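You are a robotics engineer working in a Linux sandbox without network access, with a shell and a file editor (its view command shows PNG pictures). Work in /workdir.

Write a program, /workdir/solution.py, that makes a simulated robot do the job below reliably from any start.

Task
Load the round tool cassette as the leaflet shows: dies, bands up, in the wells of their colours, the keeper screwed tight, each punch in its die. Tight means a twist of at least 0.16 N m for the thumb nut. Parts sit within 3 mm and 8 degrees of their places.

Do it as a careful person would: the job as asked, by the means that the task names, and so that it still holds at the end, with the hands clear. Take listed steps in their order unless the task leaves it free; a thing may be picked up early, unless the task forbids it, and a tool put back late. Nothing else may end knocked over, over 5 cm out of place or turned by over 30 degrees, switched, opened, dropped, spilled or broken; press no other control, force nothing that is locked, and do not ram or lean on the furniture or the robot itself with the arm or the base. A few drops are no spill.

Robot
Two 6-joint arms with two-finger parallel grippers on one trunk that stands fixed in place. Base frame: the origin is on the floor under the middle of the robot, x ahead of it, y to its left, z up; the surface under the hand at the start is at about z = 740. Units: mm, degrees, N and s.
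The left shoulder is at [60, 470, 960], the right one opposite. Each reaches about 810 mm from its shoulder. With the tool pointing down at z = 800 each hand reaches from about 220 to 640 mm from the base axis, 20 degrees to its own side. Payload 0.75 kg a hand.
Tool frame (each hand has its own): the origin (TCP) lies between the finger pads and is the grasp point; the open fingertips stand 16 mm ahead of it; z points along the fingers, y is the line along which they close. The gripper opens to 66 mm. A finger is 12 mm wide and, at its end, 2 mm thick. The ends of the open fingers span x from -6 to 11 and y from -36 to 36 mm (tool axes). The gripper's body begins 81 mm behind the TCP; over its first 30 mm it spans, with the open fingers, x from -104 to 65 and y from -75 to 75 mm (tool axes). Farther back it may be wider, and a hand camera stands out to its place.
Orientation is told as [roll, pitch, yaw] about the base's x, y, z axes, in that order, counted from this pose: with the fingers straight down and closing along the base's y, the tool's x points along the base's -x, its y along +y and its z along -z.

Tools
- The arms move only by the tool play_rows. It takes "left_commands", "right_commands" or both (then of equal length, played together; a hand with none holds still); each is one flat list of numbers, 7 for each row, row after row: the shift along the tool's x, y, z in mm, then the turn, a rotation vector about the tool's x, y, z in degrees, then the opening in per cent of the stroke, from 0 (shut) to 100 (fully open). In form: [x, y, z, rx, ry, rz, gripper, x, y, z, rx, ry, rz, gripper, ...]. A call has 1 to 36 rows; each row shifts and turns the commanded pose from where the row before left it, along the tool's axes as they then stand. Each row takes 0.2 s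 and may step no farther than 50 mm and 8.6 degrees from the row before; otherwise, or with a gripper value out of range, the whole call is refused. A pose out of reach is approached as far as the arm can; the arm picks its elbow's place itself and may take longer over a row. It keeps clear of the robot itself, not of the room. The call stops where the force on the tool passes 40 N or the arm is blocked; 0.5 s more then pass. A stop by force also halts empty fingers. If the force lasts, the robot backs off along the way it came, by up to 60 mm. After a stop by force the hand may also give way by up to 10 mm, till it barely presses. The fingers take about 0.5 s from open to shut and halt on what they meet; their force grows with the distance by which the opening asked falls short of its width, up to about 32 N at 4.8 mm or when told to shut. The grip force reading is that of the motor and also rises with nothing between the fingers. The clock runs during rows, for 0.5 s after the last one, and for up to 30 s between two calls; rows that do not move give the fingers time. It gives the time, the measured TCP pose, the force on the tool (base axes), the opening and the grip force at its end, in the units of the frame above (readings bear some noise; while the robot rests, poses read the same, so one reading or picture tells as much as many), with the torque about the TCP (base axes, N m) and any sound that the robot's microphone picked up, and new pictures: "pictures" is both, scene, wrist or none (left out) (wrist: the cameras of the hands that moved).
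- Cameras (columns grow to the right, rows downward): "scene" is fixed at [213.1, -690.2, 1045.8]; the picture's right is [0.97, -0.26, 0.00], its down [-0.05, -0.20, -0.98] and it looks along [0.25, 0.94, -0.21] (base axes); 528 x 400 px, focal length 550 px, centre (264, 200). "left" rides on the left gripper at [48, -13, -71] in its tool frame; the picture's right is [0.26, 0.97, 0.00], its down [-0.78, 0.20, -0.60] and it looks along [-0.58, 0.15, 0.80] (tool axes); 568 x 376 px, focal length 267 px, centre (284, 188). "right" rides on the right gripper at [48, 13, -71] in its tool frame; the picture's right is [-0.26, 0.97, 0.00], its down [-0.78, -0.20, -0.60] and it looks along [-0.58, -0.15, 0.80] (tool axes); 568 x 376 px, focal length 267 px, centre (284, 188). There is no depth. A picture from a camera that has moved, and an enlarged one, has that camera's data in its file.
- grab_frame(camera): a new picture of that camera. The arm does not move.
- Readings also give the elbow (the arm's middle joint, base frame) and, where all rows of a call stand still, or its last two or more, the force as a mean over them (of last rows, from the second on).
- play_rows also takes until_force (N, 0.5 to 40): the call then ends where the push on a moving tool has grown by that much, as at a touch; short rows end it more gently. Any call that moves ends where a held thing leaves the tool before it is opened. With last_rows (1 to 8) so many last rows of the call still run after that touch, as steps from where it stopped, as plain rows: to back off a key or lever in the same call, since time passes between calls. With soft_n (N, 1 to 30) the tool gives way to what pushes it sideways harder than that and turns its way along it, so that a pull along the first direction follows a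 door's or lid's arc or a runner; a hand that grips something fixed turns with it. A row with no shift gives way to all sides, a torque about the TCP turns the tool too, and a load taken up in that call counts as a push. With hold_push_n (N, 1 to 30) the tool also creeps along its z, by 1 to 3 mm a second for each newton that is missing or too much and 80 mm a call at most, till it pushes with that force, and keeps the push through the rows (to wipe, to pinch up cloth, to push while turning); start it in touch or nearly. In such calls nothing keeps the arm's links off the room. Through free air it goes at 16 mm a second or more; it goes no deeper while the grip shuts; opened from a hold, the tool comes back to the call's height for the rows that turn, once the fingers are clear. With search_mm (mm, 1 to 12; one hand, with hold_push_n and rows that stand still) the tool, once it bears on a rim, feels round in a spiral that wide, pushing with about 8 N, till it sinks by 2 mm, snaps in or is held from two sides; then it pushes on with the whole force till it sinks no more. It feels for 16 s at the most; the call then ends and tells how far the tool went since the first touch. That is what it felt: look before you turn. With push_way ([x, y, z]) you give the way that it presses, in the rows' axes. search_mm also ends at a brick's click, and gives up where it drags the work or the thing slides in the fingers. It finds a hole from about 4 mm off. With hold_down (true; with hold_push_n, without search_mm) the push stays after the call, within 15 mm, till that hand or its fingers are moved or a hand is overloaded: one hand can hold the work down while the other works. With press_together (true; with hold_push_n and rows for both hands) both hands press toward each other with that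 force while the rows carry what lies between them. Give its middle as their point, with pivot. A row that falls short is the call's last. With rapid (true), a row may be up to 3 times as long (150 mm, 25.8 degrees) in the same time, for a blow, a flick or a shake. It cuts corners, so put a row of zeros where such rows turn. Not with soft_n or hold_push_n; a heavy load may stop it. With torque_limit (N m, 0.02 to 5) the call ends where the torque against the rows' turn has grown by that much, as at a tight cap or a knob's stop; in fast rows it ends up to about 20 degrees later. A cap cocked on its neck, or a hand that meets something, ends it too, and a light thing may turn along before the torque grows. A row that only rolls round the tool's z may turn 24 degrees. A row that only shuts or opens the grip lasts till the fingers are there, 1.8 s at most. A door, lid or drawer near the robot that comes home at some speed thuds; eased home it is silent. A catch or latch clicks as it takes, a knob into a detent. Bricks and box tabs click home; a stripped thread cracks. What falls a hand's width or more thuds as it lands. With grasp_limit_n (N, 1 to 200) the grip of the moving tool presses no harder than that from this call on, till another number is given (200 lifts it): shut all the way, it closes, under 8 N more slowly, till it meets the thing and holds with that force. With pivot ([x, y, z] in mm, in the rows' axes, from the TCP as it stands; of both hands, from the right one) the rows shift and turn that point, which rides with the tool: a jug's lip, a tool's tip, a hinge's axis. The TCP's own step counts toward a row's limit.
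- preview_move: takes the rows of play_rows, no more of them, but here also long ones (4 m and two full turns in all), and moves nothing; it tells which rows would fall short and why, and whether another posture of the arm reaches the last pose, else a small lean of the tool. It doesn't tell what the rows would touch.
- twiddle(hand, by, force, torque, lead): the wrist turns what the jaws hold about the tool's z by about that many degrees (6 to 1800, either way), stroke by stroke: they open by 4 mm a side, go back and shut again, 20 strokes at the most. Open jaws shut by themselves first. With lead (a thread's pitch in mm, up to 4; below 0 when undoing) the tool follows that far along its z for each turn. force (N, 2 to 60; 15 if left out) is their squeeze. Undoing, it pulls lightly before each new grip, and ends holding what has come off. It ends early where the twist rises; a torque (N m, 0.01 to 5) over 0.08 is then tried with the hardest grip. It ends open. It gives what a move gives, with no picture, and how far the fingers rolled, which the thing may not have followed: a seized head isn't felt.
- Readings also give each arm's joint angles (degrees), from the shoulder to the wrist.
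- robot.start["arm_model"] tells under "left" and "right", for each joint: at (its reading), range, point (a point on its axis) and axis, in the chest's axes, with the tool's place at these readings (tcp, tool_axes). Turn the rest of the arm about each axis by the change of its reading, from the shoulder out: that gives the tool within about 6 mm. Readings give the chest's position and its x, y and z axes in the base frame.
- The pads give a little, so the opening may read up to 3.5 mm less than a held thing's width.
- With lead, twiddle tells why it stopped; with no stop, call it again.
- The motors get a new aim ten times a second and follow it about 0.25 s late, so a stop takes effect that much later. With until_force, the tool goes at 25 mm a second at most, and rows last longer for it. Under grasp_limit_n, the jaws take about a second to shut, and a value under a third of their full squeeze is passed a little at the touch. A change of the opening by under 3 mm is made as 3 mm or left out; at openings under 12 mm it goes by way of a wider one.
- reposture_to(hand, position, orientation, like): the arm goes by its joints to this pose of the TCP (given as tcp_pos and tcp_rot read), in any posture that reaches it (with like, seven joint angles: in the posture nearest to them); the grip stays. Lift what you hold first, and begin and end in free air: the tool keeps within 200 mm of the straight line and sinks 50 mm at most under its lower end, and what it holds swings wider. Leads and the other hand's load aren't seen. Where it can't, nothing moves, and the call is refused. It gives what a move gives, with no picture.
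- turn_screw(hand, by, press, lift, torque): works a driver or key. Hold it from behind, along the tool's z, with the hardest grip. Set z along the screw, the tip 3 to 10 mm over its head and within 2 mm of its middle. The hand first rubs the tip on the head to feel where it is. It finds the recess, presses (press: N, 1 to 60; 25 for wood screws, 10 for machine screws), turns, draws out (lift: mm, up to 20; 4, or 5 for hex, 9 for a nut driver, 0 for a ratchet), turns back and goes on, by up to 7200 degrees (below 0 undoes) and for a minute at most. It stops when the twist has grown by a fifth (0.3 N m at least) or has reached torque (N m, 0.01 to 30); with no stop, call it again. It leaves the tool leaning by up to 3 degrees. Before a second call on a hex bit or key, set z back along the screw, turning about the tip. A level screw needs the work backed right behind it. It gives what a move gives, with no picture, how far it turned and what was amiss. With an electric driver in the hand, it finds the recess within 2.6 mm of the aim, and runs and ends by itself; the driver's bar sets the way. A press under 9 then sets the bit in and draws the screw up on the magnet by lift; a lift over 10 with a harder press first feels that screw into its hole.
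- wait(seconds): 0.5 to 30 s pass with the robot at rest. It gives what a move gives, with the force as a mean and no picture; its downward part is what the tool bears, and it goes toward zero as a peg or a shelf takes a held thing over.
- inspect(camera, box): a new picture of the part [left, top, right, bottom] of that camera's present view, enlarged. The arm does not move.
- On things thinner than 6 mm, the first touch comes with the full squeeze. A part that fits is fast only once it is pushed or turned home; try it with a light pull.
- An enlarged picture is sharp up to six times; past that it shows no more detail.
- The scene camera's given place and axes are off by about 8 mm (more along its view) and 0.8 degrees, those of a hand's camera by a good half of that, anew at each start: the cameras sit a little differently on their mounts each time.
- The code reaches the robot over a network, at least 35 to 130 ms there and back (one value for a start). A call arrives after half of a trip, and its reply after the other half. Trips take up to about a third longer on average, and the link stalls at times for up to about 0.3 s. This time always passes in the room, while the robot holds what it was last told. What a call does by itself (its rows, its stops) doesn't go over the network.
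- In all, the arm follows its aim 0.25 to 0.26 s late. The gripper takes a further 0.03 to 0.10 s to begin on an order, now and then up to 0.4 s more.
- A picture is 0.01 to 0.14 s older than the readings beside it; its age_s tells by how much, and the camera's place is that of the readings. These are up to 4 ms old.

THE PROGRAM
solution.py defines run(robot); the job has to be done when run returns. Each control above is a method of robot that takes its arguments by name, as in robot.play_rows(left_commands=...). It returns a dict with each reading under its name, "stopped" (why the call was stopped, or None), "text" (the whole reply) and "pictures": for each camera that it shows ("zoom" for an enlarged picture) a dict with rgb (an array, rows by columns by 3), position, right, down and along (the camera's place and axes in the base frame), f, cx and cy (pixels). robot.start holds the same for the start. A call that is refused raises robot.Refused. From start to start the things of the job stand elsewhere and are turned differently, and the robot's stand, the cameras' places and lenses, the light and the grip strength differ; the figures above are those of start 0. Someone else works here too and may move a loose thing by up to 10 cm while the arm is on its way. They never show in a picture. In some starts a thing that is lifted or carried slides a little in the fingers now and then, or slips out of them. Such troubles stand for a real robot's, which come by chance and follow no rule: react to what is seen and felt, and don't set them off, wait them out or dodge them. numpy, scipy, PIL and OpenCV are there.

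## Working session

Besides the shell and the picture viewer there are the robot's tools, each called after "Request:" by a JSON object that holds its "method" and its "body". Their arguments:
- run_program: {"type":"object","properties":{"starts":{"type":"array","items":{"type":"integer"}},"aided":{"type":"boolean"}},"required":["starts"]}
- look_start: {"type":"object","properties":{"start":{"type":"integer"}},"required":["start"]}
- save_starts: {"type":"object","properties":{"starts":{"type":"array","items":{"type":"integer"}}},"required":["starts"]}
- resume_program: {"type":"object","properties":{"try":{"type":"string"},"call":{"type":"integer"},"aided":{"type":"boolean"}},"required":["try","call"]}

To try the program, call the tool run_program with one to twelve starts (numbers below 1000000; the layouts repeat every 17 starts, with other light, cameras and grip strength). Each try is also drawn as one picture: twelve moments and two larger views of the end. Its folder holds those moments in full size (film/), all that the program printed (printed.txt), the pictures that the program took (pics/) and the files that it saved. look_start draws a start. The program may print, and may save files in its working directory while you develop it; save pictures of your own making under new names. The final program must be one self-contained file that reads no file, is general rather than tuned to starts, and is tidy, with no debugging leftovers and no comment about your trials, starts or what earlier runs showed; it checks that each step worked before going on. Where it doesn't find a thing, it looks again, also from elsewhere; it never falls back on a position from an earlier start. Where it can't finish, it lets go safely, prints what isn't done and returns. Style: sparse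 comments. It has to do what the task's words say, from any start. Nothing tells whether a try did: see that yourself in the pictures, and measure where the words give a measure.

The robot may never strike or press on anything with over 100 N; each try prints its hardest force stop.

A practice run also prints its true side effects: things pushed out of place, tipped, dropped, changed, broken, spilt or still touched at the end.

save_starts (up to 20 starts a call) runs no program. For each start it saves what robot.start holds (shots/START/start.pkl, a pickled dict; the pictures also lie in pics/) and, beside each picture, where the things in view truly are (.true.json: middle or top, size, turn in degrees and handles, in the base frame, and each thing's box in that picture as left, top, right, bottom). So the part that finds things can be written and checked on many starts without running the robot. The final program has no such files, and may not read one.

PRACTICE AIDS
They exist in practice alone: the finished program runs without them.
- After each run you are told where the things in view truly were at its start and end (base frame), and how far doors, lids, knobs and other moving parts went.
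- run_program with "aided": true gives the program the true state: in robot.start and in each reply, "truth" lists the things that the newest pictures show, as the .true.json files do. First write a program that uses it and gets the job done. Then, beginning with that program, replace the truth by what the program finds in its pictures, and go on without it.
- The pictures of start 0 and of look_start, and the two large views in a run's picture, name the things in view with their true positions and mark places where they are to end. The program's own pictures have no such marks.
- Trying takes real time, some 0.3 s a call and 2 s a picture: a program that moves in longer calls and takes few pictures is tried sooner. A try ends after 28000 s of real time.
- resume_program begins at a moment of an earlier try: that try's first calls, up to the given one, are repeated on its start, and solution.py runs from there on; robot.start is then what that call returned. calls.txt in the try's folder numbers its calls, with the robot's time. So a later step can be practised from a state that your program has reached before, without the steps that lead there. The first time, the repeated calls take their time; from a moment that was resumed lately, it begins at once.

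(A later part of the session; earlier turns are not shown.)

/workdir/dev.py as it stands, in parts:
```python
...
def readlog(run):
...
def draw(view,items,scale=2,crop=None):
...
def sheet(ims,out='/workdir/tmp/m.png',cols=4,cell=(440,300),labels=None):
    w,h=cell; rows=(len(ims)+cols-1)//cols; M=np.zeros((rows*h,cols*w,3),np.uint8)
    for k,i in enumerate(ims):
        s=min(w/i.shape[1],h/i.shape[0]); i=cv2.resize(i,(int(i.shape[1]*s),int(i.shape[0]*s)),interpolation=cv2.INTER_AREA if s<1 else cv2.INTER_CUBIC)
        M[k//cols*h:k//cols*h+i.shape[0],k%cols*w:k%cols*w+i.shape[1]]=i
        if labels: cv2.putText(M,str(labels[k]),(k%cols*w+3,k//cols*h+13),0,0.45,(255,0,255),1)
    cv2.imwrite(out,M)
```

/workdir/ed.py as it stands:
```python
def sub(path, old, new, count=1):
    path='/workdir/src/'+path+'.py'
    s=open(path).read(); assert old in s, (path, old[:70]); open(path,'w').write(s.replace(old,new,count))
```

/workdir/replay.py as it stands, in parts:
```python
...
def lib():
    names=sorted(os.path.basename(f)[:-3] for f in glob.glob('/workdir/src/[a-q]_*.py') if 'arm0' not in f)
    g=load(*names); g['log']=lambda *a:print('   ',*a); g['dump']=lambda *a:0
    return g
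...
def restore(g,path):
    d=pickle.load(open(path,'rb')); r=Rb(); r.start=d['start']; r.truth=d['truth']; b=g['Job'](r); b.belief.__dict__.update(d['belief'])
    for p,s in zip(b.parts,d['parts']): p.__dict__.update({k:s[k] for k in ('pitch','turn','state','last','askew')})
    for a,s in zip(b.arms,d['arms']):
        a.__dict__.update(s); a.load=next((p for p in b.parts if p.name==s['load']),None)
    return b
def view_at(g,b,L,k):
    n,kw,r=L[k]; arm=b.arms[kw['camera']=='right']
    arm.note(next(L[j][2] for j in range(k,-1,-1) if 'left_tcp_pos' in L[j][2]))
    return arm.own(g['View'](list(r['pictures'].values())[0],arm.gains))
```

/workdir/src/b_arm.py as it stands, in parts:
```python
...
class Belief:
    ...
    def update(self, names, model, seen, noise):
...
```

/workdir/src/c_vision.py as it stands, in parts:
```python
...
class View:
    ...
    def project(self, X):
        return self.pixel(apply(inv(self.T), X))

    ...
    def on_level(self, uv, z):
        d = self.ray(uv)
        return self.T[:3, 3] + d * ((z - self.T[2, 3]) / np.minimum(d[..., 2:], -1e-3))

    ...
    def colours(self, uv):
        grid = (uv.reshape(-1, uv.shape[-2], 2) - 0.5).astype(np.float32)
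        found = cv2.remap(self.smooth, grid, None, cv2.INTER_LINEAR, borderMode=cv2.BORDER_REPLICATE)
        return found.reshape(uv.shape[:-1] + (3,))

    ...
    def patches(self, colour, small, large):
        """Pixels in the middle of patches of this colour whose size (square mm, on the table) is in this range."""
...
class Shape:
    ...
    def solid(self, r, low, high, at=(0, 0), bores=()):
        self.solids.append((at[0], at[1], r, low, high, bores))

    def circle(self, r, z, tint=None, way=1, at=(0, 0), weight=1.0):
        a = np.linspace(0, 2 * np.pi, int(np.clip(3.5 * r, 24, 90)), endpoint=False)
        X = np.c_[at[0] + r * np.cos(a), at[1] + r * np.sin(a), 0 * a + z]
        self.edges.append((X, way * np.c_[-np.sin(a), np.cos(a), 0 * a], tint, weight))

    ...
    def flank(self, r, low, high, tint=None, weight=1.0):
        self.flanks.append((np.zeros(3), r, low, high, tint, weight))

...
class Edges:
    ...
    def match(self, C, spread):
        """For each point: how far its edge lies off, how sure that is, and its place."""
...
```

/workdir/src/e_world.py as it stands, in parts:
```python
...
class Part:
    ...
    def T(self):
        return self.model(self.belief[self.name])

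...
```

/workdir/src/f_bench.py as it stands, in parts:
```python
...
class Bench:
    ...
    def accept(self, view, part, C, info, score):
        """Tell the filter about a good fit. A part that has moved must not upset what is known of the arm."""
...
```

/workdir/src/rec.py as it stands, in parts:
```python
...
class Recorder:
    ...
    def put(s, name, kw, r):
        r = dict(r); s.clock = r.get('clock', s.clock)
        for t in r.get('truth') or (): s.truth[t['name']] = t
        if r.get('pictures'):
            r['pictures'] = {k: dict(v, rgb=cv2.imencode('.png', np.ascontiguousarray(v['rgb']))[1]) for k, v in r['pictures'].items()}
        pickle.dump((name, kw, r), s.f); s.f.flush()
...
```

```bash
cd /workdir && cat src/h_job.py
```

```text
# ---------------------------------------------------------------- the job

PITCH = 1.25
# the twist at which the nut counts as tight, as the wrist reads it, with its own friction
TIGHT = 0.34


class Job(Bench):
    """Loads the cassette, one part after the other."""

    def __init__(self, robot):
        super().__init__(robot)
        self.planner, self.finder = Planner(self), Finder(self)
        self.tight = False

    def done(self, part):
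        return part.state == 'seated' and part.askew is None and (part is not self.nut or self.tight)

    def lookout(self, arm, T, target, rise):
        """A pose over T from which the hand's camera has the target well in view."""
        T = above(T, rise)
        back = max(apply(inv(T), target)[0] - 5, 0) / max(math.hypot(T[0, 0], T[1, 0]), 0.5)
        T = shifted(T, min(back, 70) * unit(T[:3, 0] * (1, 1, 0)))
        inward = unit((arm.chain.shoulder - T[:3, 3]) * (1, 1, 0))
        return next((U for U in (shifted(T, k * inward) for k in range(0, 60, 10)) if arm.reaches(U)), T)

    def see(self, arm, part, slack=5.0):
        """Look at the part, or at the base that it sits on; it is lost if it isn't there."""
        part = self.base if part.state == 'seated' else part
        view = self.observe(arm, part, slack) or self.observe(arm, part, 25.0)
        if not view:
            part.lose(part.middle)
            raise Blocked(f'the {part.name} is not where it was')
        return view

    def approach(self, arm, part, T, opening):
        """Go and look at the part from over the grip T. False if it stands so far off that T won't do."""
        self.use(arm)
        arm.opening, before = opening, self.where(part)
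        self.travel(arm, self.lookout(arm, T, apply(before, part.height / 2 * EZ), 85))
        self.see(arm, part)
        moved = untwist(inv(before) @ self.where(part))
        return norm(moved[:3]) < 8 and (norm(moved[3:]) < 8 or not (part.period or part.pitch))

    def grip(self, arm, part, axes):
        """Come down and shut the fingers on the part."""
        at, opening, first = part.grip_height(part.pitch) * EZ, arm.opening, self.where(part)

        def goal():
            place = self.where(part)
            R = swing(first[:3, 2], place[:3, 2]) @ axes
            return pose(R, apply(place, at) - R @ part.pad)

        top = max(block[6] for block in part.blocks(first))
        arm.line(above(goal(), top - apply(first, at)[2] + 18))
        self.see(arm, part, 3.0)
        arm.line(goal(), 12)
        log('at grip', apply(goal(), PAD) - apply(arm.tool(), PAD))
        arm.settle(goal(), PAD, 1.5, 3)
        arm.fingers(0.0)
        if abs(arm.gap + 0.7 - part.width) > 3.0:
            arm.fingers(opening)
            raise Blocked(f'the fingers did not close on the {part.name}')
        grasp = inv(arm.tool()) @ self.where(part)
        square = swing(grasp[:3, 2], unit(grasp[:3, 2] * (1, 0, 1))) @ grasp[:3, :3]
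        arm.grasp = pose(square, apply(grasp, at) * (1, 0, 1) - square @ at)

    def rise(self, arm, straight, to):
        start = arm.tool()
        lifted = shifted(start, straight * EZ)
        arm.follow(arm.straight(start, lifted, 13)[:-1] + arm.straight(lifted, to))

    def pick(self, part):
        """Take the part. Gives the hand, and where to rest the part if it can't go straight to its seat."""
        for _ in range(3):
            self.wall = max([LEAFLET] + [apply(self.where(p), p.skin())[:, 0].max() + 5 for p in (self.base, part)])
            arm, T, opening, rest = self.planner.pick(part)
            axis = self.where(part)[:3, 2]
            if self.approach(arm, part, T, opening):
                break
        self.grip(arm, part, swing(axis, self.where(part)[:3, 2]) @ T[:3, :3])
        sunk = part.mouth_z - part.seat_z if part.state == 'seated' else 0
        arm.load, part.state, part.askew = part, 'held', None
        self.rise(arm, sunk + 15, above(arm.tool(), sunk + 45))
        self.weigh_up(arm)
        return arm, rest

    def release(self, arm, spare):
        arm.relax()
        part, arm.load = arm.load, None
        place = arm.tool() @ arm.grasp
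        arm.fingers(part.width + spare)
        return place

    def withdraw(self, arm, part, target):
        self.rise(arm, part.height - part.hold + 14, self.lookout(arm, arm.tool(), target, 55))

    def set_down(self, arm, rests):
        """Stand or lay the held part on the table, in the first of these ways that will do."""
        part = arm.load
        for rest in rests:
            places = [rest @ pose(rot(EZ * a)) for a in range(0, 360, 10)]
            n = self.planner.put(arm, places)
            if n is not None:
                break
        else:
            raise Blocked(f'there is no way to set the {part.name} down')
        goal = lambda: places[n] @ inv(arm.grasp)
        self.travel(arm, above(goal(), 45))
        self.weigh_up(arm)
        arm.line(shifted(goal(), 8 * EZ), 12)
        arm.line(shifted(goal(), -4 * EZ), 4, learn=False)
        log('down', untwist(inv(places[n]) @ arm.tool() @ arm.grasp))
        place, pitch = self.release(arm, 16), pitch_of(rest)
        part.put(place[:3, 3], bearing(place[:3, 2 if pitch == 90 else 0]), pitch, 5.0, 4.0)
        self.withdraw(arm, part, part.middle)
        self.see(arm, part)

    def turns(self, part):
        """The turns about its axis at which the part fits its seat."""
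        if part is self.punches['yellow']:
            return self.dies['yellow'].turn + np.arange(0, 360, 60)
        return np.arange(0, 360, part.period or 10)

    def hover(self, arm, T):
        """Come down to T, again if the held part's foot ends up to one side."""
        foot = arm.grasp[:3, 3]
        for again in range(4):
            if again:
                arm.line(shifted(T, 14 * EZ), 14, rest=0)
            arm.line(T, 8)
            miss = apply(T, foot) - apply(arm.tool(), foot)
            log('hover', miss, rotvec(T[:3, :3] @ arm.tool()[:3, :3].T))
            if norm(miss[:2]) < 0.7 + 0.15 * again:
                break

    def lower(self, arm, seat, height, slack):
        """Lower the held part to `height` over its seat, stirring it where it catches. True if it got there."""
        part = arm.load
        goal = lambda aside=0, turn=0: shifted(seat @ pose(rot(EZ * turn)) @ inv(arm.grasp), aside + height * EZ)
        left = lambda: apply(inv(seat) @ arm.tool(), arm.grasp[:3, 3])
        arm.line(goal(), 4.5, learn=False)
        for radius in (1.2, 2.4, None):
            log('lowered', height, left(), arm.reply[arm.side + '_force'])
            if left()[2] < height + slack or radius is None:
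                return left()[2] < height + slack
            turn = 2.5 * radius * (part is self.keeper or part is self.punches['yellow'])
            ring = [goal(radius * heading(a), turn * math.sin(math.radians(1.5 * a))) for a in range(0, 720, 45)]
            arm.follow([arm.joints(T) for T in ring + [goal()]], learn=False)

    def look_past(self, arm, T):
        """The held keeper hides the base, so see the base from one side of the pose T."""
        for side in (1, -1):
            aside = shifted(T, side * 95 * unit(T[:3, 1] * (1, 1, 0)))
            if arm.reaches(aside):
                self.travel(arm, aside)
                if self.observe(arm, self.base):
                    return
        self.base.lose(self.base.middle)
        raise Blocked('the base is not where it was')

    def insert(self, arm):
        """Bring the held part into its seat. False if it does not go in as it is held."""
        part = arm.load
        depth = part.mouth_z - part.seat_z
        seat = lambda turn=None: self.base.T @ self.seat(part, turn)
        goal = lambda height: shifted(seat() @ inv(arm.grasp), height * EZ)
        for attempt in range(4):
            if part is self.punches['yellow']:
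                self.find_flats(arm)
            turns, before = self.turns(part), self.base.T
            n = self.planner.put(arm, [seat(turn) for turn in turns])
            if n is None:
                return False
            part.turn = turns[n]
            over = self.lookout(arm, goal(0), apply(seat(), depth * EZ), STUD_TOP - part.seat_z + 22)
            if part is self.keeper:
                self.look_past(arm, over)
                self.travel(arm, goal(STUD_TOP - part.seat_z + 14))
            else:
                self.travel(arm, over)
                self.see(arm, self.base)
            self.weigh_up(arm)
            if norm((self.base.T - before)[:3, 3]) > 15 or not arm.reaches(goal(0)):
                continue
            if part is not self.keeper:
                arm.line(goal(depth + 17))
                self.observe(arm, self.base)
            self.hover(arm, goal(depth + 3))
            if part is self.nut:
                return self.lower(arm, seat(), depth - 7, 9.0)
            if self.lower(arm, seat(), depth - 8, 4.5) and self.lower(arm, seat(), -5, 7.5):
                return True
            arm.line(shifted(arm.tool(), (STUD_TOP - part.seat_z + 10) * EZ), 13)
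            self.weigh_up(arm)
        return False

    def check(self, view, part):
        """Measure how a part sits on the base. It is lost if it isn't there."""
        seat = inv(view.T) @ self.base.T @ self.seat(part)
        prior = seat if part.askew is None else seat @ part.askew
        cov = np.diag(np.square([0.7, 0.7, 2.5, 1.5, 1.5, 5]))
        tilts = [0 * EZ] + [14 * heading(a) for a in range(0, 360, 60)]
        C, score = self.fit_tilted(self.sight(view, part), part, prior, pose(None, part.height / 2 * EZ), cov, tilts)
        off = untwist(inv(seat) @ C)
        log('check', part.name, round(score, 2), off)
        if score < 0.36:
            part.lose(self.base.middle)
            raise Blocked(f'the {part.name} is not seen on the base')
        part.askew = inv(seat) @ C if norm(off[:3]) > 2.8 or norm(off[3:5]) > 6 else None
        if part is self.dies['yellow'] and part.askew is None:
            part.turn += off[5]

    def let_go(self, arm):
        """Leave the held part on the base, and see how it sits."""
        part = arm.load
        self.release(arm, 9)
        part.state, part.pitch = 'seated', 0
        self.withdraw(arm, part, apply(self.where(part), part.height / 2 * EZ))
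        self.check(self.see(arm, self.base), part)

    def tighten(self, arm):
        """Turn on in small steps till the twist is there."""
        twists = []
        while len(twists) < 8 and arm.q[5] < 174:
            arm.roll(arm.chain.inverse(arm.aim)[5] + 2.5)
            twists.append(-np.dot(arm.reply[arm.side + '_torque'], arm.read[:3, 2]))
            log('tighten', round(twists[-1], 2), 'lag', arm.chain.inverse(arm.aim)[5] - arm.q[5], arm.q[5])
            if len(twists) >= 3 and np.mean(twists[-3:]) >= TIGHT:
                return True
        return len(twists) == 8 and np.mean(twists[-5:]) >= 0.85 * TIGHT

    def screw(self, arm):
        """Run the held nut down with strokes of the wrist, and tighten it."""
        nut, first, turned = self.nut, arm.tool(), 0.0
        play = apply(inv(self.base.T) @ first, arm.grasp[:3, 3])[2] - nut.seat_z
        nut.state, nut.askew = 'seated', pose(None, play * EZ)
        for stroke in range(12):
            start, sunk = arm.q[5], turned / 360 * PITCH
            free = arm.roll(160, 23.9 if play - sunk > 2.4 else 9.0, torque_limit=0.12)
            turned += arm.q[5] - start
            log('stroke', stroke, round(turned), free, arm.reply[arm.side + '_torque'], arm.tool()[:3, 3] - first[:3, 3], arm.gap)
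            self.tight = not free and self.tighten(arm)
            if self.tight:
                nut.askew = None
                break
            arm.relax()
            arm.fingers(nut.width + 9)
            arm.roll(-160)
            goal = shifted(pose(arm.tool()[:3, :3], first[:3, 3]), -min(turned / 360 * PITCH, play) * EZ)
            miss = (goal - arm.tool())[:3, 3]
            if norm(miss[:2]) > 1.8 or abs(miss[2]) > 2.5:
                arm.line(shifted(goal, EZ))
                log('recentre', miss, (goal - arm.tool())[:3, 3])
            arm.fingers(0.0)
            if abs(arm.gap + 0.7 - nut.width) > 3.0:
                break
        self.belief.loosen(self.base.name, [0.7, 0.7, 0, 4])
        self.let_go(arm)

    def hold(self, part, leans):
        """Grip a part that sits on the base."""
        choice = self.planner.hold(part, leans)
        if choice is None:
            raise Blocked(f'no hand can hold the {part.name} where it sits')
        arm, T = choice
        if not self.approach(arm, part, T, part.width + 12):
            raise Blocked('the base has moved')
        self.grip(arm, part, T[:3, :3])
        arm.load = part
        return arm

    def tow(self, shift):
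        """Draw the base over the mat by the keeper's hub."""
        arm = self.hold(self.keeper, LEANS)
        start = arm.tool()
        for _ in range(4):
            left = shift - (arm.tool() - start)[:3, 3] * (1, 1, 0)
            log('tow', shift, left, arm.tool()[:3, 3] - start[:3, 3], arm.reply[arm.side + '_force'])
            if norm(left) < 4:
                break
            arm.send(between(arm.aim, arm.aim)[:1] + [shifted(arm.aim, left * k) for k in np.linspace(0.1, 1, 10)])
        moved = (arm.tool() - start)[:3, 3]
        self.belief.x[self.belief.slots[self.base.name][:2]] += moved[:2]
        self.belief.loosen(self.base.name, [3, 3, 0, 5])
        self.let_go(arm)

    def advance(self, part):
        """Bring the part one step nearer to its place."""
        arm = next((arm for arm in self.arms if arm.load), None)
        if 'lost' in (part.state, self.base.state):
            self.finder.survey()
            if 'lost' in (part.state, self.base.state):
                raise Blocked(f"the {part.name if part.state == 'lost' else 'base'} can't be found")
        elif arm and arm.load is part and self.insert(arm):
            (self.screw if part is self.nut else self.let_go)(arm)
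        elif arm:
            self.set_down(arm, self.planner.places(arm.load))
        elif part is self.nut and self.planner.berth() is not None:
            self.tow(self.planner.berth())
        elif part is self.nut and part.state == 'seated':
            self.screw(self.hold(part, [0]))
        else:
            arm, rest = self.pick(part)
            if rest is not None:
                self.set_down(arm, [rest] + self.planner.places(part))

    def recover(self):
        """After a mishap: see what the hands still hold, and bring them clear."""
        reply = self.robot.wait(seconds=1.0)
        for arm in self.arms:
            arm.note(reply)
            self.belief.loosen(arm.side, 0.1 * arm.ERRORS)
            part = arm.load
            if part and part.state == 'seated':
                self.release(arm, 9)
            elif part and arm.gap < part.width - 6:
                arm.load = None
                part.lose(apply(arm.tool(), arm.grasp[:3, 3]))
            if arm.tool()[2, 3] < TABLE + 130:
                self.rise(arm, 35, self.lookout(arm, arm.tool(), arm.tool()[:3, 3], 70))
            if arm.load:
                self.weigh_up(arm)

    def work(self):
        for arm in self.arms:
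            self.find_camera(arm, arm.own(View(self.robot.start['pictures'][arm.side], arm.gains)))
            arm.fingers(24)
            self.find_camera(arm, arm.look(apply(arm.tool(), 3 * EX), 36))
        self.finder.survey()
        tell(self, *self.parts); save_state(self)
        self.load()

    def load(self):
        for part in self.loading:
            for _ in range(14):
                if self.done(part):
                    break
                try:
                    self.advance(part)
                except Blocked as trouble:
                    print(trouble)
                    log('TROUBLE', trouble)
                    self.recover()
                save_state(self)
            else:
                return
            tell(self, part, self.base)
```

```bash
cd /workdir && cat ed.py lg.py sv.py fits.py dev.py replay.py t13.py t18.py; ls runs shots
```

```text
def sub(path, old, new, count=1):
    path='/workdir/src/'+path+'.py'
    s=open(path).read(); assert old in s, (path, old[:70]); open(path,'w').write(s.replace(old,new,count))
import sys,glob,re
pat=sys.argv[2] if len(sys.argv)>2 else 'TROUBLE|plan|check|tighten|tow|flats|lowered'
for d in sorted(glob.glob(f'/workdir/runs/{sys.argv[1]}*'),key=lambda d:int(d.split('start')[1])):
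    print('==',d.split('/')[-1])
    for l in open(d+'/log.txt'):
        n=int(re.match(r'\[(\d+)',l)[1]) if l.startswith('[') else 0
        if len(sys.argv)>4 and not int(sys.argv[3])<=n<=int(sys.argv[4]): continue
        if re.search(pat,l) and 'state saved' not in l: print(re.sub(r' +',' ',l.rstrip()).replace('[ ','[')[:170])
import sys,glob,re,numpy as np
for d in sorted(glob.glob(f'/workdir/runs/{sys.argv[1]}*'),key=lambda d:int(d.split('start')[1])):
    L=open(d+'/log.txt').read().split('\n'); true=[];false=[];bad=[]
    for i,l in enumerate(L):
        m=re.match(r'\[(\d+) .*confirm (\D+) \[(.*\))\]',l)
        if m:
            s,p=max(eval('['+m[3]+']')); ok=' fit ' in L[i+1]
            (true if ok else false).append((s,m[2],p,m[1]))
        m=re.match(r'.*TRUTH (\D+) \[(.*?)\] (\S+) (\S+) \| believed (\w+) (\d+) \[(.*)\] (\S+)',l)
        if m:
            e=np.array(eval(m[2]))-np.array(m[7].split(),float)
            if m[5]=='lost' or np.linalg.norm(e)>10: bad.append((m[1],m[5],e.round()))
    print(d.split('/')[-1],L[-2].split(']')[0],'views',sum('950' in l and 'travel' in l for l in L),'| true',sorted(true)[:3],'| false',len(false),sorted(false)[::-1][:3],'| BAD',bad)
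import sys
from dev import *
d=sorted(glob.glob(f'/workdir/runs/{sys.argv[1]}*'))[0]
lo,hi=(int(sys.argv[2]),int(sys.argv[3])) if len(sys.argv)>3 else (0,9999)
fs=[f for f in sorted(glob.glob(d+'/fit_*.jpg')) if lo<=int(os.path.basename(f).split('_')[1])<=hi]
cols=int(sys.argv[4]) if len(sys.argv)>4 else 6
w=min(1920//cols,640)
sheet([cv2.imread(f) for f in fs],cols=cols,cell=(w,int(w*.8)),labels=[os.path.basename(f)[4:-4] for f in fs])
import glob, pickle, sys, os, json
import numpy as np, cv2
np.set_printoptions(precision=2, suppress=True, linewidth=200)
def load(*names):
    g={}
    exec(compile(''.join(open(f'/workdir/src/{n}.py').read() for n in names),'lib','exec'),g); return g
def readlog(run):
    out=[]
    with open(glob.glob(f'/workdir/runs/{run}*')[0]+'/log.pkl','rb') as f:
        while True:
            try: n,kw,r=pickle.load(f)
            except Exception: break
            for v in (r.get('pictures') or {}).values(): v['rgb']=cv2.imdecode(v['rgb'],1)
            out.append((n,kw,r))
    return out
def draw(view,items,scale=2,crop=None):
    im=np.clip(view.rgb,0,255).astype(np.uint8)[...,::-1]
    im=cv2.resize(im,None,fx=scale,fy=scale,interpolation=cv2.INTER_CUBIC); allu=[]
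    for shape,C in items:
        X=shape.outline(np.linalg.inv(C)[:3,3])[0]; Y=X@C[:3,:3].T+C[:3,3]; ok=view.open_to(Y) if len(Y) else []
        for u,o in zip(view.pixel(Y),ok):
            cv2.circle(im,(int((u[0]*scale-0.5)*16),int((u[1]*scale-0.5)*16)),14,(0,255,0) if o else (255,0,255),-1,cv2.LINE_AA,4); allu.append(u)
    if crop is not None and allu:
        a=np.array(allu)*scale; x0,y0=np.maximum(a.min(0)-crop,0).astype(int); x1,y1=(a.max(0)+crop).astype(int); c=im[y0:y1,x0:x1]
        if c.size: im=c
    return im
def sheet(ims,out='/workdir/tmp/m.png',cols=4,cell=(440,300),labels=None):
    w,h=cell; rows=(len(ims)+cols-1)//cols; M=np.zeros((rows*h,cols*w,3),np.uint8)
    for k,i in enumerate(ims):
        s=min(w/i.shape[1],h/i.shape[0]); i=cv2.resize(i,(int(i.shape[1]*s),int(i.shape[0]*s)),interpolation=cv2.INTER_AREA if s<1 else cv2.INTER_CUBIC)
        M[k//cols*h:k//cols*h+i.shape[0],k%cols*w:k%cols*w+i.shape[1]]=i
        if labels: cv2.putText(M,str(labels[k]),(k%cols*w+3,k//cols*h+13),0,0.45,(255,0,255),1)
    cv2.imwrite(out,M)
from dev import *
def lib():
    names=sorted(os.path.basename(f)[:-3] for f in glob.glob('/workdir/src/[a-q]_*.py') if 'arm0' not in f)
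    g=load(*names); g['log']=lambda *a:print('   ',*a); g['dump']=lambda *a:0
    return g
class Rb: pass
def restore(g,path):
    d=pickle.load(open(path,'rb')); r=Rb(); r.start=d['start']; r.truth=d['truth']; b=g['Job'](r); b.belief.__dict__.update(d['belief'])
    for p,s in zip(b.parts,d['parts']): p.__dict__.update({k:s[k] for k in ('pitch','turn','state','last','askew')})
    for a,s in zip(b.arms,d['arms']):
        a.__dict__.update(s); a.load=next((p for p in b.parts if p.name==s['load']),None)
    return b
def view_at(g,b,L,k):
    n,kw,r=L[k]; arm=b.arms[kw['camera']=='right']
    arm.note(next(L[j][2] for j in range(k,-1,-1) if 'left_tcp_pos' in L[j][2]))
    return arm.own(g['View'](list(r['pictures'].values())[0],arm.gains))
from replay import *
import time
from t10 import truth
g=lib(); globals().update(g)
def tn(p,T):
    for n in T:
        if (p.kind in n.split()[-1:] or (p.kind == 'keeper' and 'keeper' in n)) and (not p.colour or p.colour in n): return n
out=[]
g['log']=lambda *a:out.append(f"{a[1][0]+a[1].split()[-1][:2]}:{a[2][0]}{a[4]}/{a[6]}{'R' if a[-1] is not None else ''}")
for s in map(int,sys.argv[1:]) if sys.argv[1:] else range(17):
    r=Rb(); r.start=pickle.load(open(f'shots/{s}/start.pkl','rb')); b=Job(r); T=truth(s); P=b.planner; out.clear()
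    for p in b.parts:
        n=tn(p,T)
        if n is None: print('missing',p.name); continue
        t=T[n]
        if t['tilt']>10:
            yaw={5:45,14:153}[s]; p.put(np.array(t['centre'])-31*heading(yaw),yaw,90,1)
        else: p.put(t['centre'],t['yaw'],0,1)
    t0=time.time()
    for p in b.loading:
        if p.state=='lost': continue
        try:
            if p is b.nut and P.berth() is not None:
                d=P.berth(); out.append(f'TOW{d[:2].round()}{P.hold(b.keeper,LEANS)[0].side}'); b.belief.x[b.belief.slots['base'][:2]]+=d[:2]
            b.wall = max([LEAFLET] + [apply(b.where(q), q.skin())[:,0].max()+5 for q in (b.base, p)])
            P.pick(p)
        except Blocked as e: out.append('!!'+p.name)
        p.state='seated'
    print(s,*out,round(time.time()-t0,1))
from replay import *
g=lib(); globals().update(g)
ims=[]
for run in ('013_start5','013_start13'):
    L=readlog(run); b=restore(g,glob.glob(f'runs/{run}/state_*')[0]); F=Finder(b); b.stand.state='lost'; n=0
    for k,(name,kw,r) in enumerate(L):
        if name=='grab_frame' and kw['camera']=='right':
            v=view_at(g,b,L,k); cues=F.cues(v,b.stand)
            gs=[F.guesses(v,b.stand,c,b.stand.shape,F.ways(b.stand))[:1] for c in cues]
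            print(run,k,len(v.patches('brass',1500,2e4)),v.patches('brass',500,1e5),len(cues),[(round(x[0][0],2),x[0][1][:2],x[0][2]) for x in gs if x])
            n+=1
            if n<4: ims.append(draw(v,[(b.stand.shape,inv(v.T)@pose(rot(EZ*x[0][2]),x[0][1])) for x in gs if x],1))
sheet(ims,cols=3,cell=(568,376))
runs:
002_start2
003_start13
004_start0
005_start0
006_start0
007_start0
008_start0
009_start0
010_start0
011_start0
012_start13
012_start14
012_start5
013_start13
013_start14
013_start5
014_start1
014_start13

shots:
0
1
10
11
12
13
14
15
16
2
3
4
5
6
7
8
9
```

```bash
cd /workdir && cat > t19.py <<'E'
from replay import *
g=lib(); globals().update(g)
L=readlog('014_start1')
ims=[];lab=[]
for k in (200,202,204,208,219,221,223,229,246):
    n,kw,r=L[k]; print(k,n,kw, [ (v['rgb'].shape, round(v['f'])) for v in r.get('pictures',{}).values()])
    for v in r.get('pictures',{}).values(): ims.append(v['rgb'][...,::-1].copy()); lab.append(k)
sheet(ims,cols=3,cell=(600,480),labels=lab)
E
python3 t19.py; python3 lg.py 014_start1 'nut|stroke|recentre|hover|lowered' 195 300; ls runs/014_start1 | grep state; cat shots/1/pics/000_left.true.json | head -c 2500
```

```text
200 inspect {'camera': 'right', 'box': [369.3835829420606, 0.7462466740374225, 441.25664935959935, 72.61931309157602]} [((376, 568, 3), 1398)]
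202 inspect {'camera': 'right', 'box': [232.20144035851675, 31.98081785715192, 329.8542224998458, 129.63359999848097]} [((376, 568, 3), 1030)]
204 inspect {'camera': 'right', 'box': [221.7601912581641, 67.74621745416432, 333.7425766618047, 179.728602857805]} [((376, 568, 3), 897)]
208 inspect {'camera': 'right', 'box': [200.39521842216024, 75.57463506952092, 352.01061960112594, 227.19003624848665]} [((376, 568, 3), 663)]
219 inspect {'camera': 'left', 'box': [244.85818006269687, 57.98044364667459, 336.51162290890716, 149.6338864928848]} [((376, 568, 3), 1097)]
221 inspect {'camera': 'left', 'box': [247.2756446187979, 47.417241400464405, 325.4063899835313, 125.54798676519788]} [((376, 568, 3), 1286)]
223 inspect {'camera': 'left', 'box': [238.54491303173563, 81.2244111052451, 333.711462064507, 176.39096013801642]} [((376, 568, 3), 1056)]
229 inspect {'camera': 'left', 'box': [222.0239306115435, 88.9666672796326, 355.6588820469787, 222.60161871506767]} [((376, 568, 3), 752)]
246 inspect {'camera': 'left', 'box': [175.3636663199349, 0.0, 392.03236547782586, 194.43851508828584]} [((376, 568, 3), 517)]
== 014_start1
[200 253s] confirm nut [(0.62, 0), (0.22, 90), (0.19, 90)] [305. -129.76 740. 0. ]
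[200 253s] fit nut 0 0.62 miss [2.79 5.29 -14. -0.76 0.68 4.99] surprise 2.7
[200 253s] plan nut right cost 2.5 lean 0 yaw 50 open 52.0 rest [300. 0. 740.]
[202 258s] fit nut 0 0.76 miss [-0.26 0.07 -6.48 -0.25 0.7 2.29] surprise 3.8
[204 260s] fit nut 0 0.78 miss [-0.07 0.56 1.71 0.07 0.44 2.24] surprise 2.8
[208 265s] held nut 0.76 [-0.33 0.39 -1.92 -0.21 -0.73 0.04] gap 29.0
[210 267s] held nut 0.74 [0.03 0.03 -0.11 0.09 0.01 -0.06] gap 29.0
[216 276s] fit nut 0 0.76 miss [0.04 -0.4 -0.94 -0.2 0.48 -0.01] surprise 1.3
[216 276s] plan nut left cost 0.0 lean 0 yaw -60 open 52.0 rest None
[219 286s] fit nut 0 0.79 miss [-1.77 -6.1 -9.06 1.04 0.46 0.69] surprise 7.4
[219 286s] plan nut left cost 0.0 lean 0 yaw -60 open 52.0 rest None
[221 290s] fit nut 0 0.78 miss [-0.2 -1.13 -3.97 0.6 0.38 -0.25] surprise 4.5
[223 292s] fit nut 0 0.8 miss [0.21 -0.39 1.49 0.4 0.1 -0.67] surprise 3.5
[229 298s] held nut 0.75 [-0.32 -1. -1.18 -0.48 -0.9 -0.05] gap 29.0
[232 301s] held nut 0.76 [0.02 0.03 -0.03 0.1 -0.05 -0.04] gap 29.0
[235 305s] hover [0.31 -0.01 -0.17] [-0.07 -0.02 -0.14]
[236 306s] lowered 2.0 [-0.25 -0.24 10.29] [-3.5, 2.3, 20.3]
[237 309s] stroke 0 163 True [0.22, 0.4, 0.12] [2.68 -1.73 -1.45] 29.0
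[241 315s] recentre [-3.59 2.22 0.29] [-2.79 0.71 -3.53]
[246 321s] check nut 0.74 [0.53 -2.01 13.74 1.78 0.44 1.3 ]
[253 335s] stroke 0 156 True [0.34, 0.35, 0.12] [-2.83 2.07 -1.02] 29.0
[257 342s] recentre [2.51 -1.78 0.16] [-0.21 -1.18 -0.94]
[259 347s] stroke 1 475 True [0.23, -0.02, 0.11] [0.37 1.05 -0.65] 29.0
[264 358s] stroke 2 794 True [0.48, 0.05, 0.05] [-0.03 1.15 -0.45] 29.0
[268 364s] recentre [0.63 -0.84 -2.81] [-0.59 0.14 -1.42]
[270 369s] stroke 3 1113 True [0.22, 0.09, 0.12] [2.68 -0.44 -2.87] 29.0
[274 376s] recentre [-2.69 1.15 -1.6 ] [-0.18 -0.06 -0.41]
[276 381s] stroke 4 1433 True [0.26, 0.15, 0.12] [-0.42 0.27 -3.54] 29.0
[280 388s] recentre [0.74 0.25 -2.72] [0.23 0.13 -0.62]
[282 393s] stroke 5 1752 True [0.31, 0.21, 0.16] [0.06 0.16 -5.87] 29.0
[287 405s] stroke 6 2005 False [-0.37, -0.27, -0.1] [4.57 4.87 -5.8 ] 26.7
== 014_start13
state_074.pkl
state_083.pkl
state_097.pkl
state_108.pkl
state_124.pkl
state_132.pkl
state_148.pkl
state_156.pkl
state_169.pkl
state_200.pkl
state_216.pkl
state_229.pkl
state_246.pkl
state_294.pkl
state_298.pkl
state_307.pkl
state_316.pkl
state_325.pkl
state_332.pkl
state_335.pkl
state_345.pkl
state_354.pkl
state_366.pkl
{"time_s": 0.0, "things": [{"name": "cassette base", "centre": [362.0, 151.0, 769.0], "size": [120.0, 120.0, 58.0], "yaw": -62.0, "tilt": 0, "foot_top_z": [740.0, 798.0], "box": [200, 0, 322, 96]}, {"name": "red upsetting die", "centre": [466.0, 304.0, 753.0], "size": [34.0, 34.0, 26.0], "yaw": -140.0, "tilt": 0, "foot_top_z": [740.0, 766.0], "box": [342, 144, 372, 175]}, {"name": "red upsetting punch", "centre": [452.0, -100.0, 771.0], "size": [18.0, 18.0, 62.0], "yaw": 144.0, "tilt": 0, "foot_top_z": [740.0, 802.0], "box": [0, 40, 25, 62]}, {"name": "yellow hexagon die", "centre": [441.0, -35.0, 753.0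], "size": [34.0, 34.0, 26.0], "yaw": 95.0, "tilt": 0, "foot_top_z": [740.0, 766.0], "box": [48, 38, 97, 78]}, {"name": "yellow hexagon punch", "centre": [535.0, 178.0, 771.0], "size": [18.0, 18.0, 62.0], "yaw": -87.0, "tilt": 0, "foot_top_z": [740.0, 802.0], "box": [239, 169, 257, 205]}, {"name": "blue piercing die", "centre": [370.0, 398.0, 753.0], "size": [34.0, 34.0, 26.0], "yaw": 166.0, "tilt": 0, "foot_top_z": [740.0, 766.0], "box": [446, 94, 489, 130]}, {"name": "blue piercing punch", "centre": [529.0, 111.0, 771.0], "size": [18.0, 18.0, 62.0], "yaw": 139.0, "tilt": 0, "foot_top_z": [740.0, 802.0], "box": [185, 155, 209, 189]}, {"name": "keeper disc", "centre": [318.0, -23.0, 748.0], "size": [98.0, 98.0, 17.0], "yaw": -80.0, "tilt": 0, "foot_top_z": [740.0, 757.0]}, {"name": "thumb nut", "centre": [302.0, -129.0, 748.0], "size": [30.0, 30.0, 16.0], "yaw": -54.0, "tilt": 0, "foot_top_z": [740.0, 756.0]}, {"name": "punch stand", "centre": [510.0, -35.0, 752.0], "size": [146.0, 56.0, 24.0], "yaw": -90.0, "tilt": 0, "foot_top_z": [740.0, 764.0], "box": [2, 75, 150, 130]}, {"name": "carbide segment", "centre": [345.0, -287.0, 754.0], "size": [12.0, 21.0, 28.0], "yaw": 110.0, "tilt": 0, "foot_top_z": [740.0, 768.0]}, {"name": "carbide segment", "centre": [410.0, -287.0, 754.0], "size": [12.0, 21.0, 28.0], "yaw": -110.0, "tilt": 0, "foot_top_z": [740.0, 768.0]}, {"name": "leaflet", "centre": [695.0, 188.0, 873.0], "size": [420.0, 193.0, 265.0], "yaw": -92.0, "tilt": 0, "foot_top_z": [740.0, 1005.0], "box": [83, 189, 372, 376]}, {"name": "carbide segment", "centre": [475.0, -287.0, 754.0], "size": [12.0, 21.0, 28.0], "yaw": 40.0, "tilt": 0, "foot_top_z": [740.0, 768.0]}, {"name": "carbide segment", "centre": [345.0, -345.0, 754.0], "size": [12.0, 21.0, 28.0], "yaw": -10.0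, "tilt": 0, "foot_top_z": [740.0, 768.0]}, {"name": "carbide segment", "centre": [410.0,
```

View /workdir/tmp/m.png

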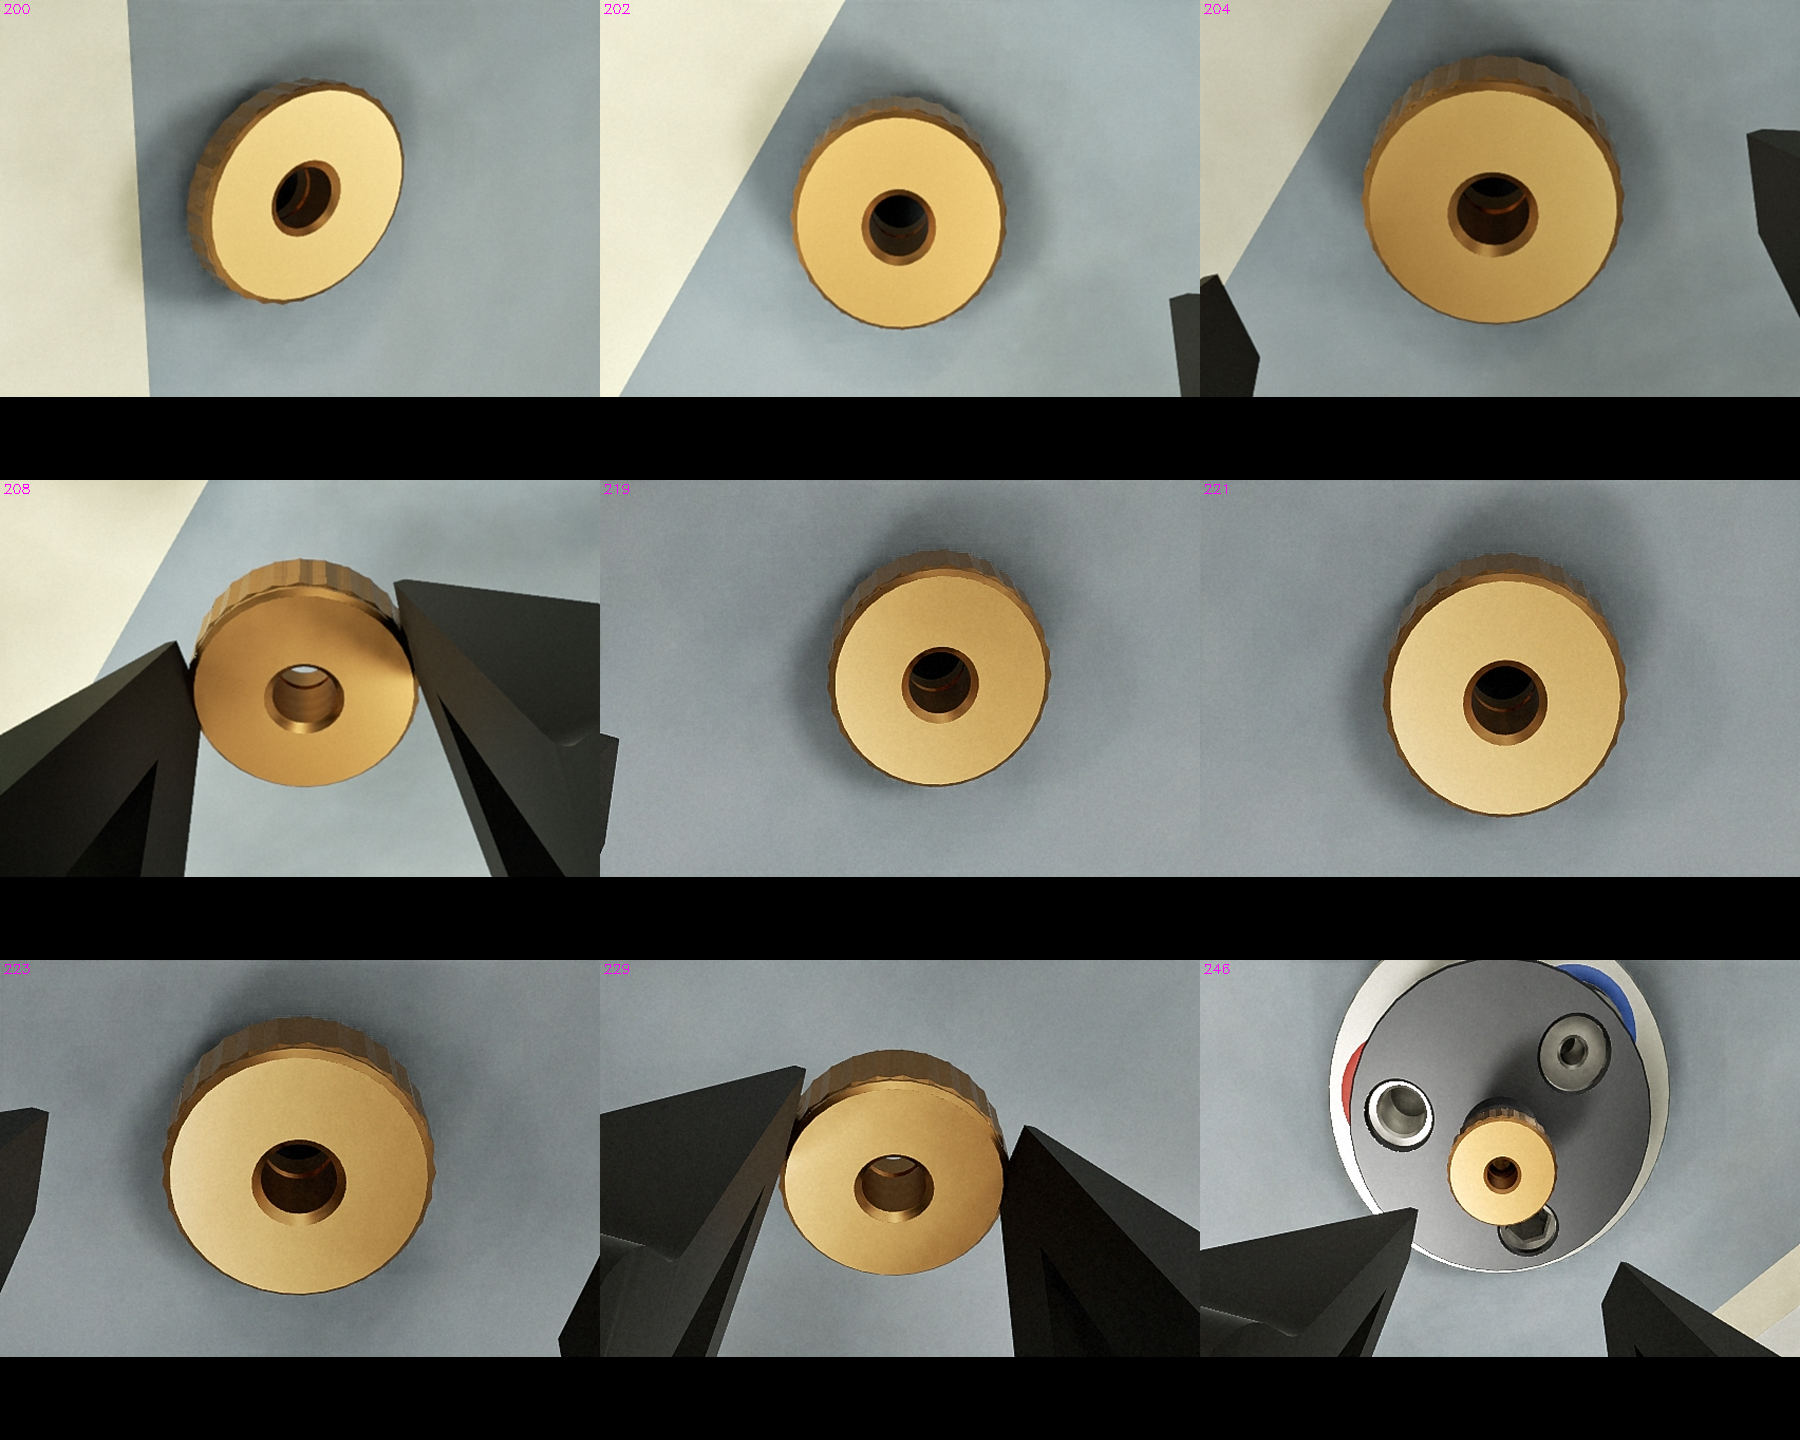

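```bash
cd /workdir && cat > t19.py <<'E'
from replay import *
g=lib(); globals().update(g)
L=readlog('014_start1')
b=restore(g,'runs/014_start1/state_169.pkl')
def radial(v,z,c0):
    # iterate circle fit on the brightest step
    c=np.array(c0,float); a=np.radians(np.arange(0,360,5.0)); rs=np.arange(2.5,18,0.05)
    for it in range(4):
        X=np.stack([c[0]+rs[None]*np.cos(a)[:,None],c[1]+rs[None]*np.sin(a)[:,None],0*rs[None]+0*a[:,None]+z],-1)
        I=v.colours(v.project(X))[...,:2].mean(2); d=np.diff(I,axis=1); rm=(rs[1:]+rs[:-1])/2
        m=(rm>10)&(rm<17); r=rm[m][(-d[:,m]).argmax(1)]
        A=np.c_[np.cos(a),np.sin(a),0*a+1]; w=np.ones(len(a))
        for _ in range(8):
            s=np.linalg.lstsq(A*w[:,None],r*w,rcond=None)[0]; w=1/np.sqrt(1+((r-A@s)/0.1)**2)
        c+=s[:2]
    m=(rm>4.4)&(rm<6.5); r2=rm[m][d[:,m].argmax(1)]
    return c,s[2],np.median(np.abs(r-A@s)),np.median(r2)
for k in (200,202,204,219,221,223):
    v=view_at(g,b,L,k); uv=v.patches('brass',60,1400)[0]
    c,r,e,r2=radial(v,756,v.on_level(uv,756)[:2]); print(k,c,round(r,2),round(e,3),round(r2,2),'ratio',round(r2/r,3),'cam z',round(v.T[2,3]-756,1))
E
python3 t19.py; python3 lg.py 014_start1 'fit ' 60 199
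```

```text
200 [ 304.46 -130.09] 14.31 0.031 5.22 ratio 0.365 cam z 262.5
202 [ 305.4  -130.51] 14.33 0.029 5.27 ratio 0.368 cam z 157.7
204 [ 306.   -130.53] 14.34 0.026 5.27 ratio 0.368 cam z 102.8
219 [303.11   6.96] 14.39 0.032 5.32 ratio 0.37 cam z 156.9
221 [303.25   7.37] 14.37 0.017 5.27 ratio 0.367 cam z 172.3
223 [303.19   7.17] 14.41 0.023 5.32 ratio 0.37 cam z 114.0
== 014_start1
[77 95s] fit red die 0 0.7 miss [1.1 -1.88 0.69 -0.26 -0.32 -0.49] surprise 1.3
[79 97s] fit red die 0 0.7 miss [0.18 0.6 -0.12 -0.04 -0.11 0.26] surprise 2.0
[85 105s] fit base 0 0.83 miss [-0.22 0.63 -0.98 0.28 0.14 0.02] surprise 1.6
[88 107s] fit base 0 0.83 miss [-0.04 0.36 -0.53 -0.1 -0.19 -0.04] surprise 1.8
[97 118s] fit base 0 0.73 miss [-0.05 -0.12 -0.24 0.44 -0.59 -0.03] surprise 3.1
[99 123s] fit yellow die 0 0.71 miss [-2.98 0.88 -0.73 0.08 -0.18 0.26] surprise 0.8
[101 125s] fit yellow die 0 0.76 miss [0.38 -0.26 0.31 0.23 -0.15 0.12] surprise 1.6
[110 135s] fit base 0 0.77 miss [0.84 0.79 -0.29 0.11 -0.37 0.12] surprise 1.4
[113 138s] fit base 0 0.83 miss [-0.13 -0.32 -0.52 -0.02 0.31 -0.15] surprise 1.9
[124 152s] fit base 0 0.75 miss [0.2 -0.18 0.01 -0.02 -0.21 -0.13] surprise 1.3
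[126 156s] fit blue die 0 0.62 miss [-0.54 0.08 0.68 0.09 0.01 0.51] surprise 0.9
[128 158s] fit blue die 0 0.66 miss [-0.07 0.48 -0.34 -0.02 0.01 0.26] surprise 1.7
[134 166s] fit base 0 0.72 miss [-0.26 -0.02 -0.01 0.2 -0.69 -0.05] surprise 3.1
[137 168s] fit base 0 0.68 miss [0.5 0.23 0.11 0.31 -0.53 0. ] surprise 2.8
[148 182s] fit base 0 0.67 miss [-0.4 -0.12 -0.34 0.51 -0.46 -0.1 ] surprise 3.5
[150 186s] fit keeper 0 0.79 miss [0.26 -0.42 -0.76 0.26 0.04 -0. ] surprise 1.3
[152 188s] fit keeper 0 0.73 miss [0.18 0.1 -0.53 0.11 -0.22 -0.01] surprise 1.7
[158 196s] fit base 0 0.7 miss [1.08 -0.1 0.39 0.48 -0.6 -0.04] surprise 3.5
[169 211s] fit base 0 0.74 miss [-0.66 -0.22 -0.1 0.13 0.55 -0.54] surprise 3.2
== 014_start13
[68 72s] fit base 0 0.73 miss [0.17 -0.22 -0.72 0.12 -0.15 0.07] surprise 1.3
[70 76s] fit yellow die 0 0.61 miss [-0. -0.5 0.66 -0.24 0.13 -0.34] surprise 1.2
[72 78s] fit yellow die 0 0.62 miss [-0.24 -0.25 0.11 -0.06 0.19 -0.54] surprise 1.2
[80 88s] fit base 0 0.71 miss [-0.05 -0.77 -0.12 -0.01 -0.26 0.12] surprise 1.6
```

```bash
cd /workdir && python3 - <<'E'
from ed import sub
sub('d_parts','''    s.solid(14.4, 6.5, 15.0)
    s.solid(8.0, 0.3, 6.5)
    s.circle(14.45, 15.0, weight=0.5)
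    s.circle(14.45, 6.5, 'brass')
    s.circle(13.42, 16.0)
    s.circle(5.0, 16.0)
    s.circle(4.0, 15.0)
    s.circle(8.0, 0.3)
    s.flank(14.5, 6.5, 15.0, 'brass')
''','''    s.solid(14.8, 6.5, 15.3)
    s.solid(8.0, 0.3, 6.5)
    s.circle(14.85, 6.5, 'brass', weight=0.5)
    s.circle(14.37, 16.0)
    s.circle(5.28, 16.0)
    s.circle(8.0, 0.3)
    s.flank(14.9, 6.5, 15.0, 'brass')
''')
E
cat > t20.py <<'E'
from replay import *
g=lib(); globals().update(g)
L=readlog('014_start1')
ims=[];lab=[]
for k in (200,202,204,219,221,223):
    b=restore(g,'runs/014_start1/state_169.pkl')
    v=view_at(g,b,L,k); uv=v.patches('brass',60,1400)[0]
    b.nut.put(v.on_level(uv,754),0,0,5.0)
    C,info,score=b.match(v,b.nut,8.0); b.accept(v,b.nut,C,info,score)
    print(k,(v.T@C)[:3,3],(v.T@C)[:3,2])
    ims.append(draw(v,[(b.nut.shape,C)],3,30)); lab.append(k)
sheet(ims,cols=3,cell=(600,560),labels=lab)
E
python3 t20.py
```

```text
    fit nut 0 0.71 miss [ 0.88 -0.68 -3.59  0.57 -0.58  3.14] surprise 1.9
200 [ 303.5  -131.55  743.59] [0.01 0.01 1.  ]
    fit nut 0 0.68 miss [-1.31 -1.06  1.23 -1.11  1.85  5.22] surprise 3.8
202 [ 306.22 -130.06  738.83] [-0.03 -0.02  1.  ]
    fit nut 0 0.64 miss [-1.3  -1.7   1.22 -0.3   0.13 14.01] surprise 0.7
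204 [ 306.51 -130.18  738.79] [-0. -0.  1.]
    fit nut 0 0.7 miss [-0.55  0.9  -0.27  0.37  0.13  5.34] surprise 0.8
219 [303.06   6.92 740.27] [-0.    0.01  1.  ]
    fit nut 0 0.7 miss [-0.04  3.85  0.03  0.44  0.12 -6.25] surprise 1.1
221 [303.29   7.26 740.  ] [-0.    0.01  1.  ]
    fit nut 0 0.66 miss [  0.07   2.95   0.27   0.23   0.29 -13.35] surprise 1.1
223 [303.38   7.03 739.74] [-0.01  0.    1.  ]
```

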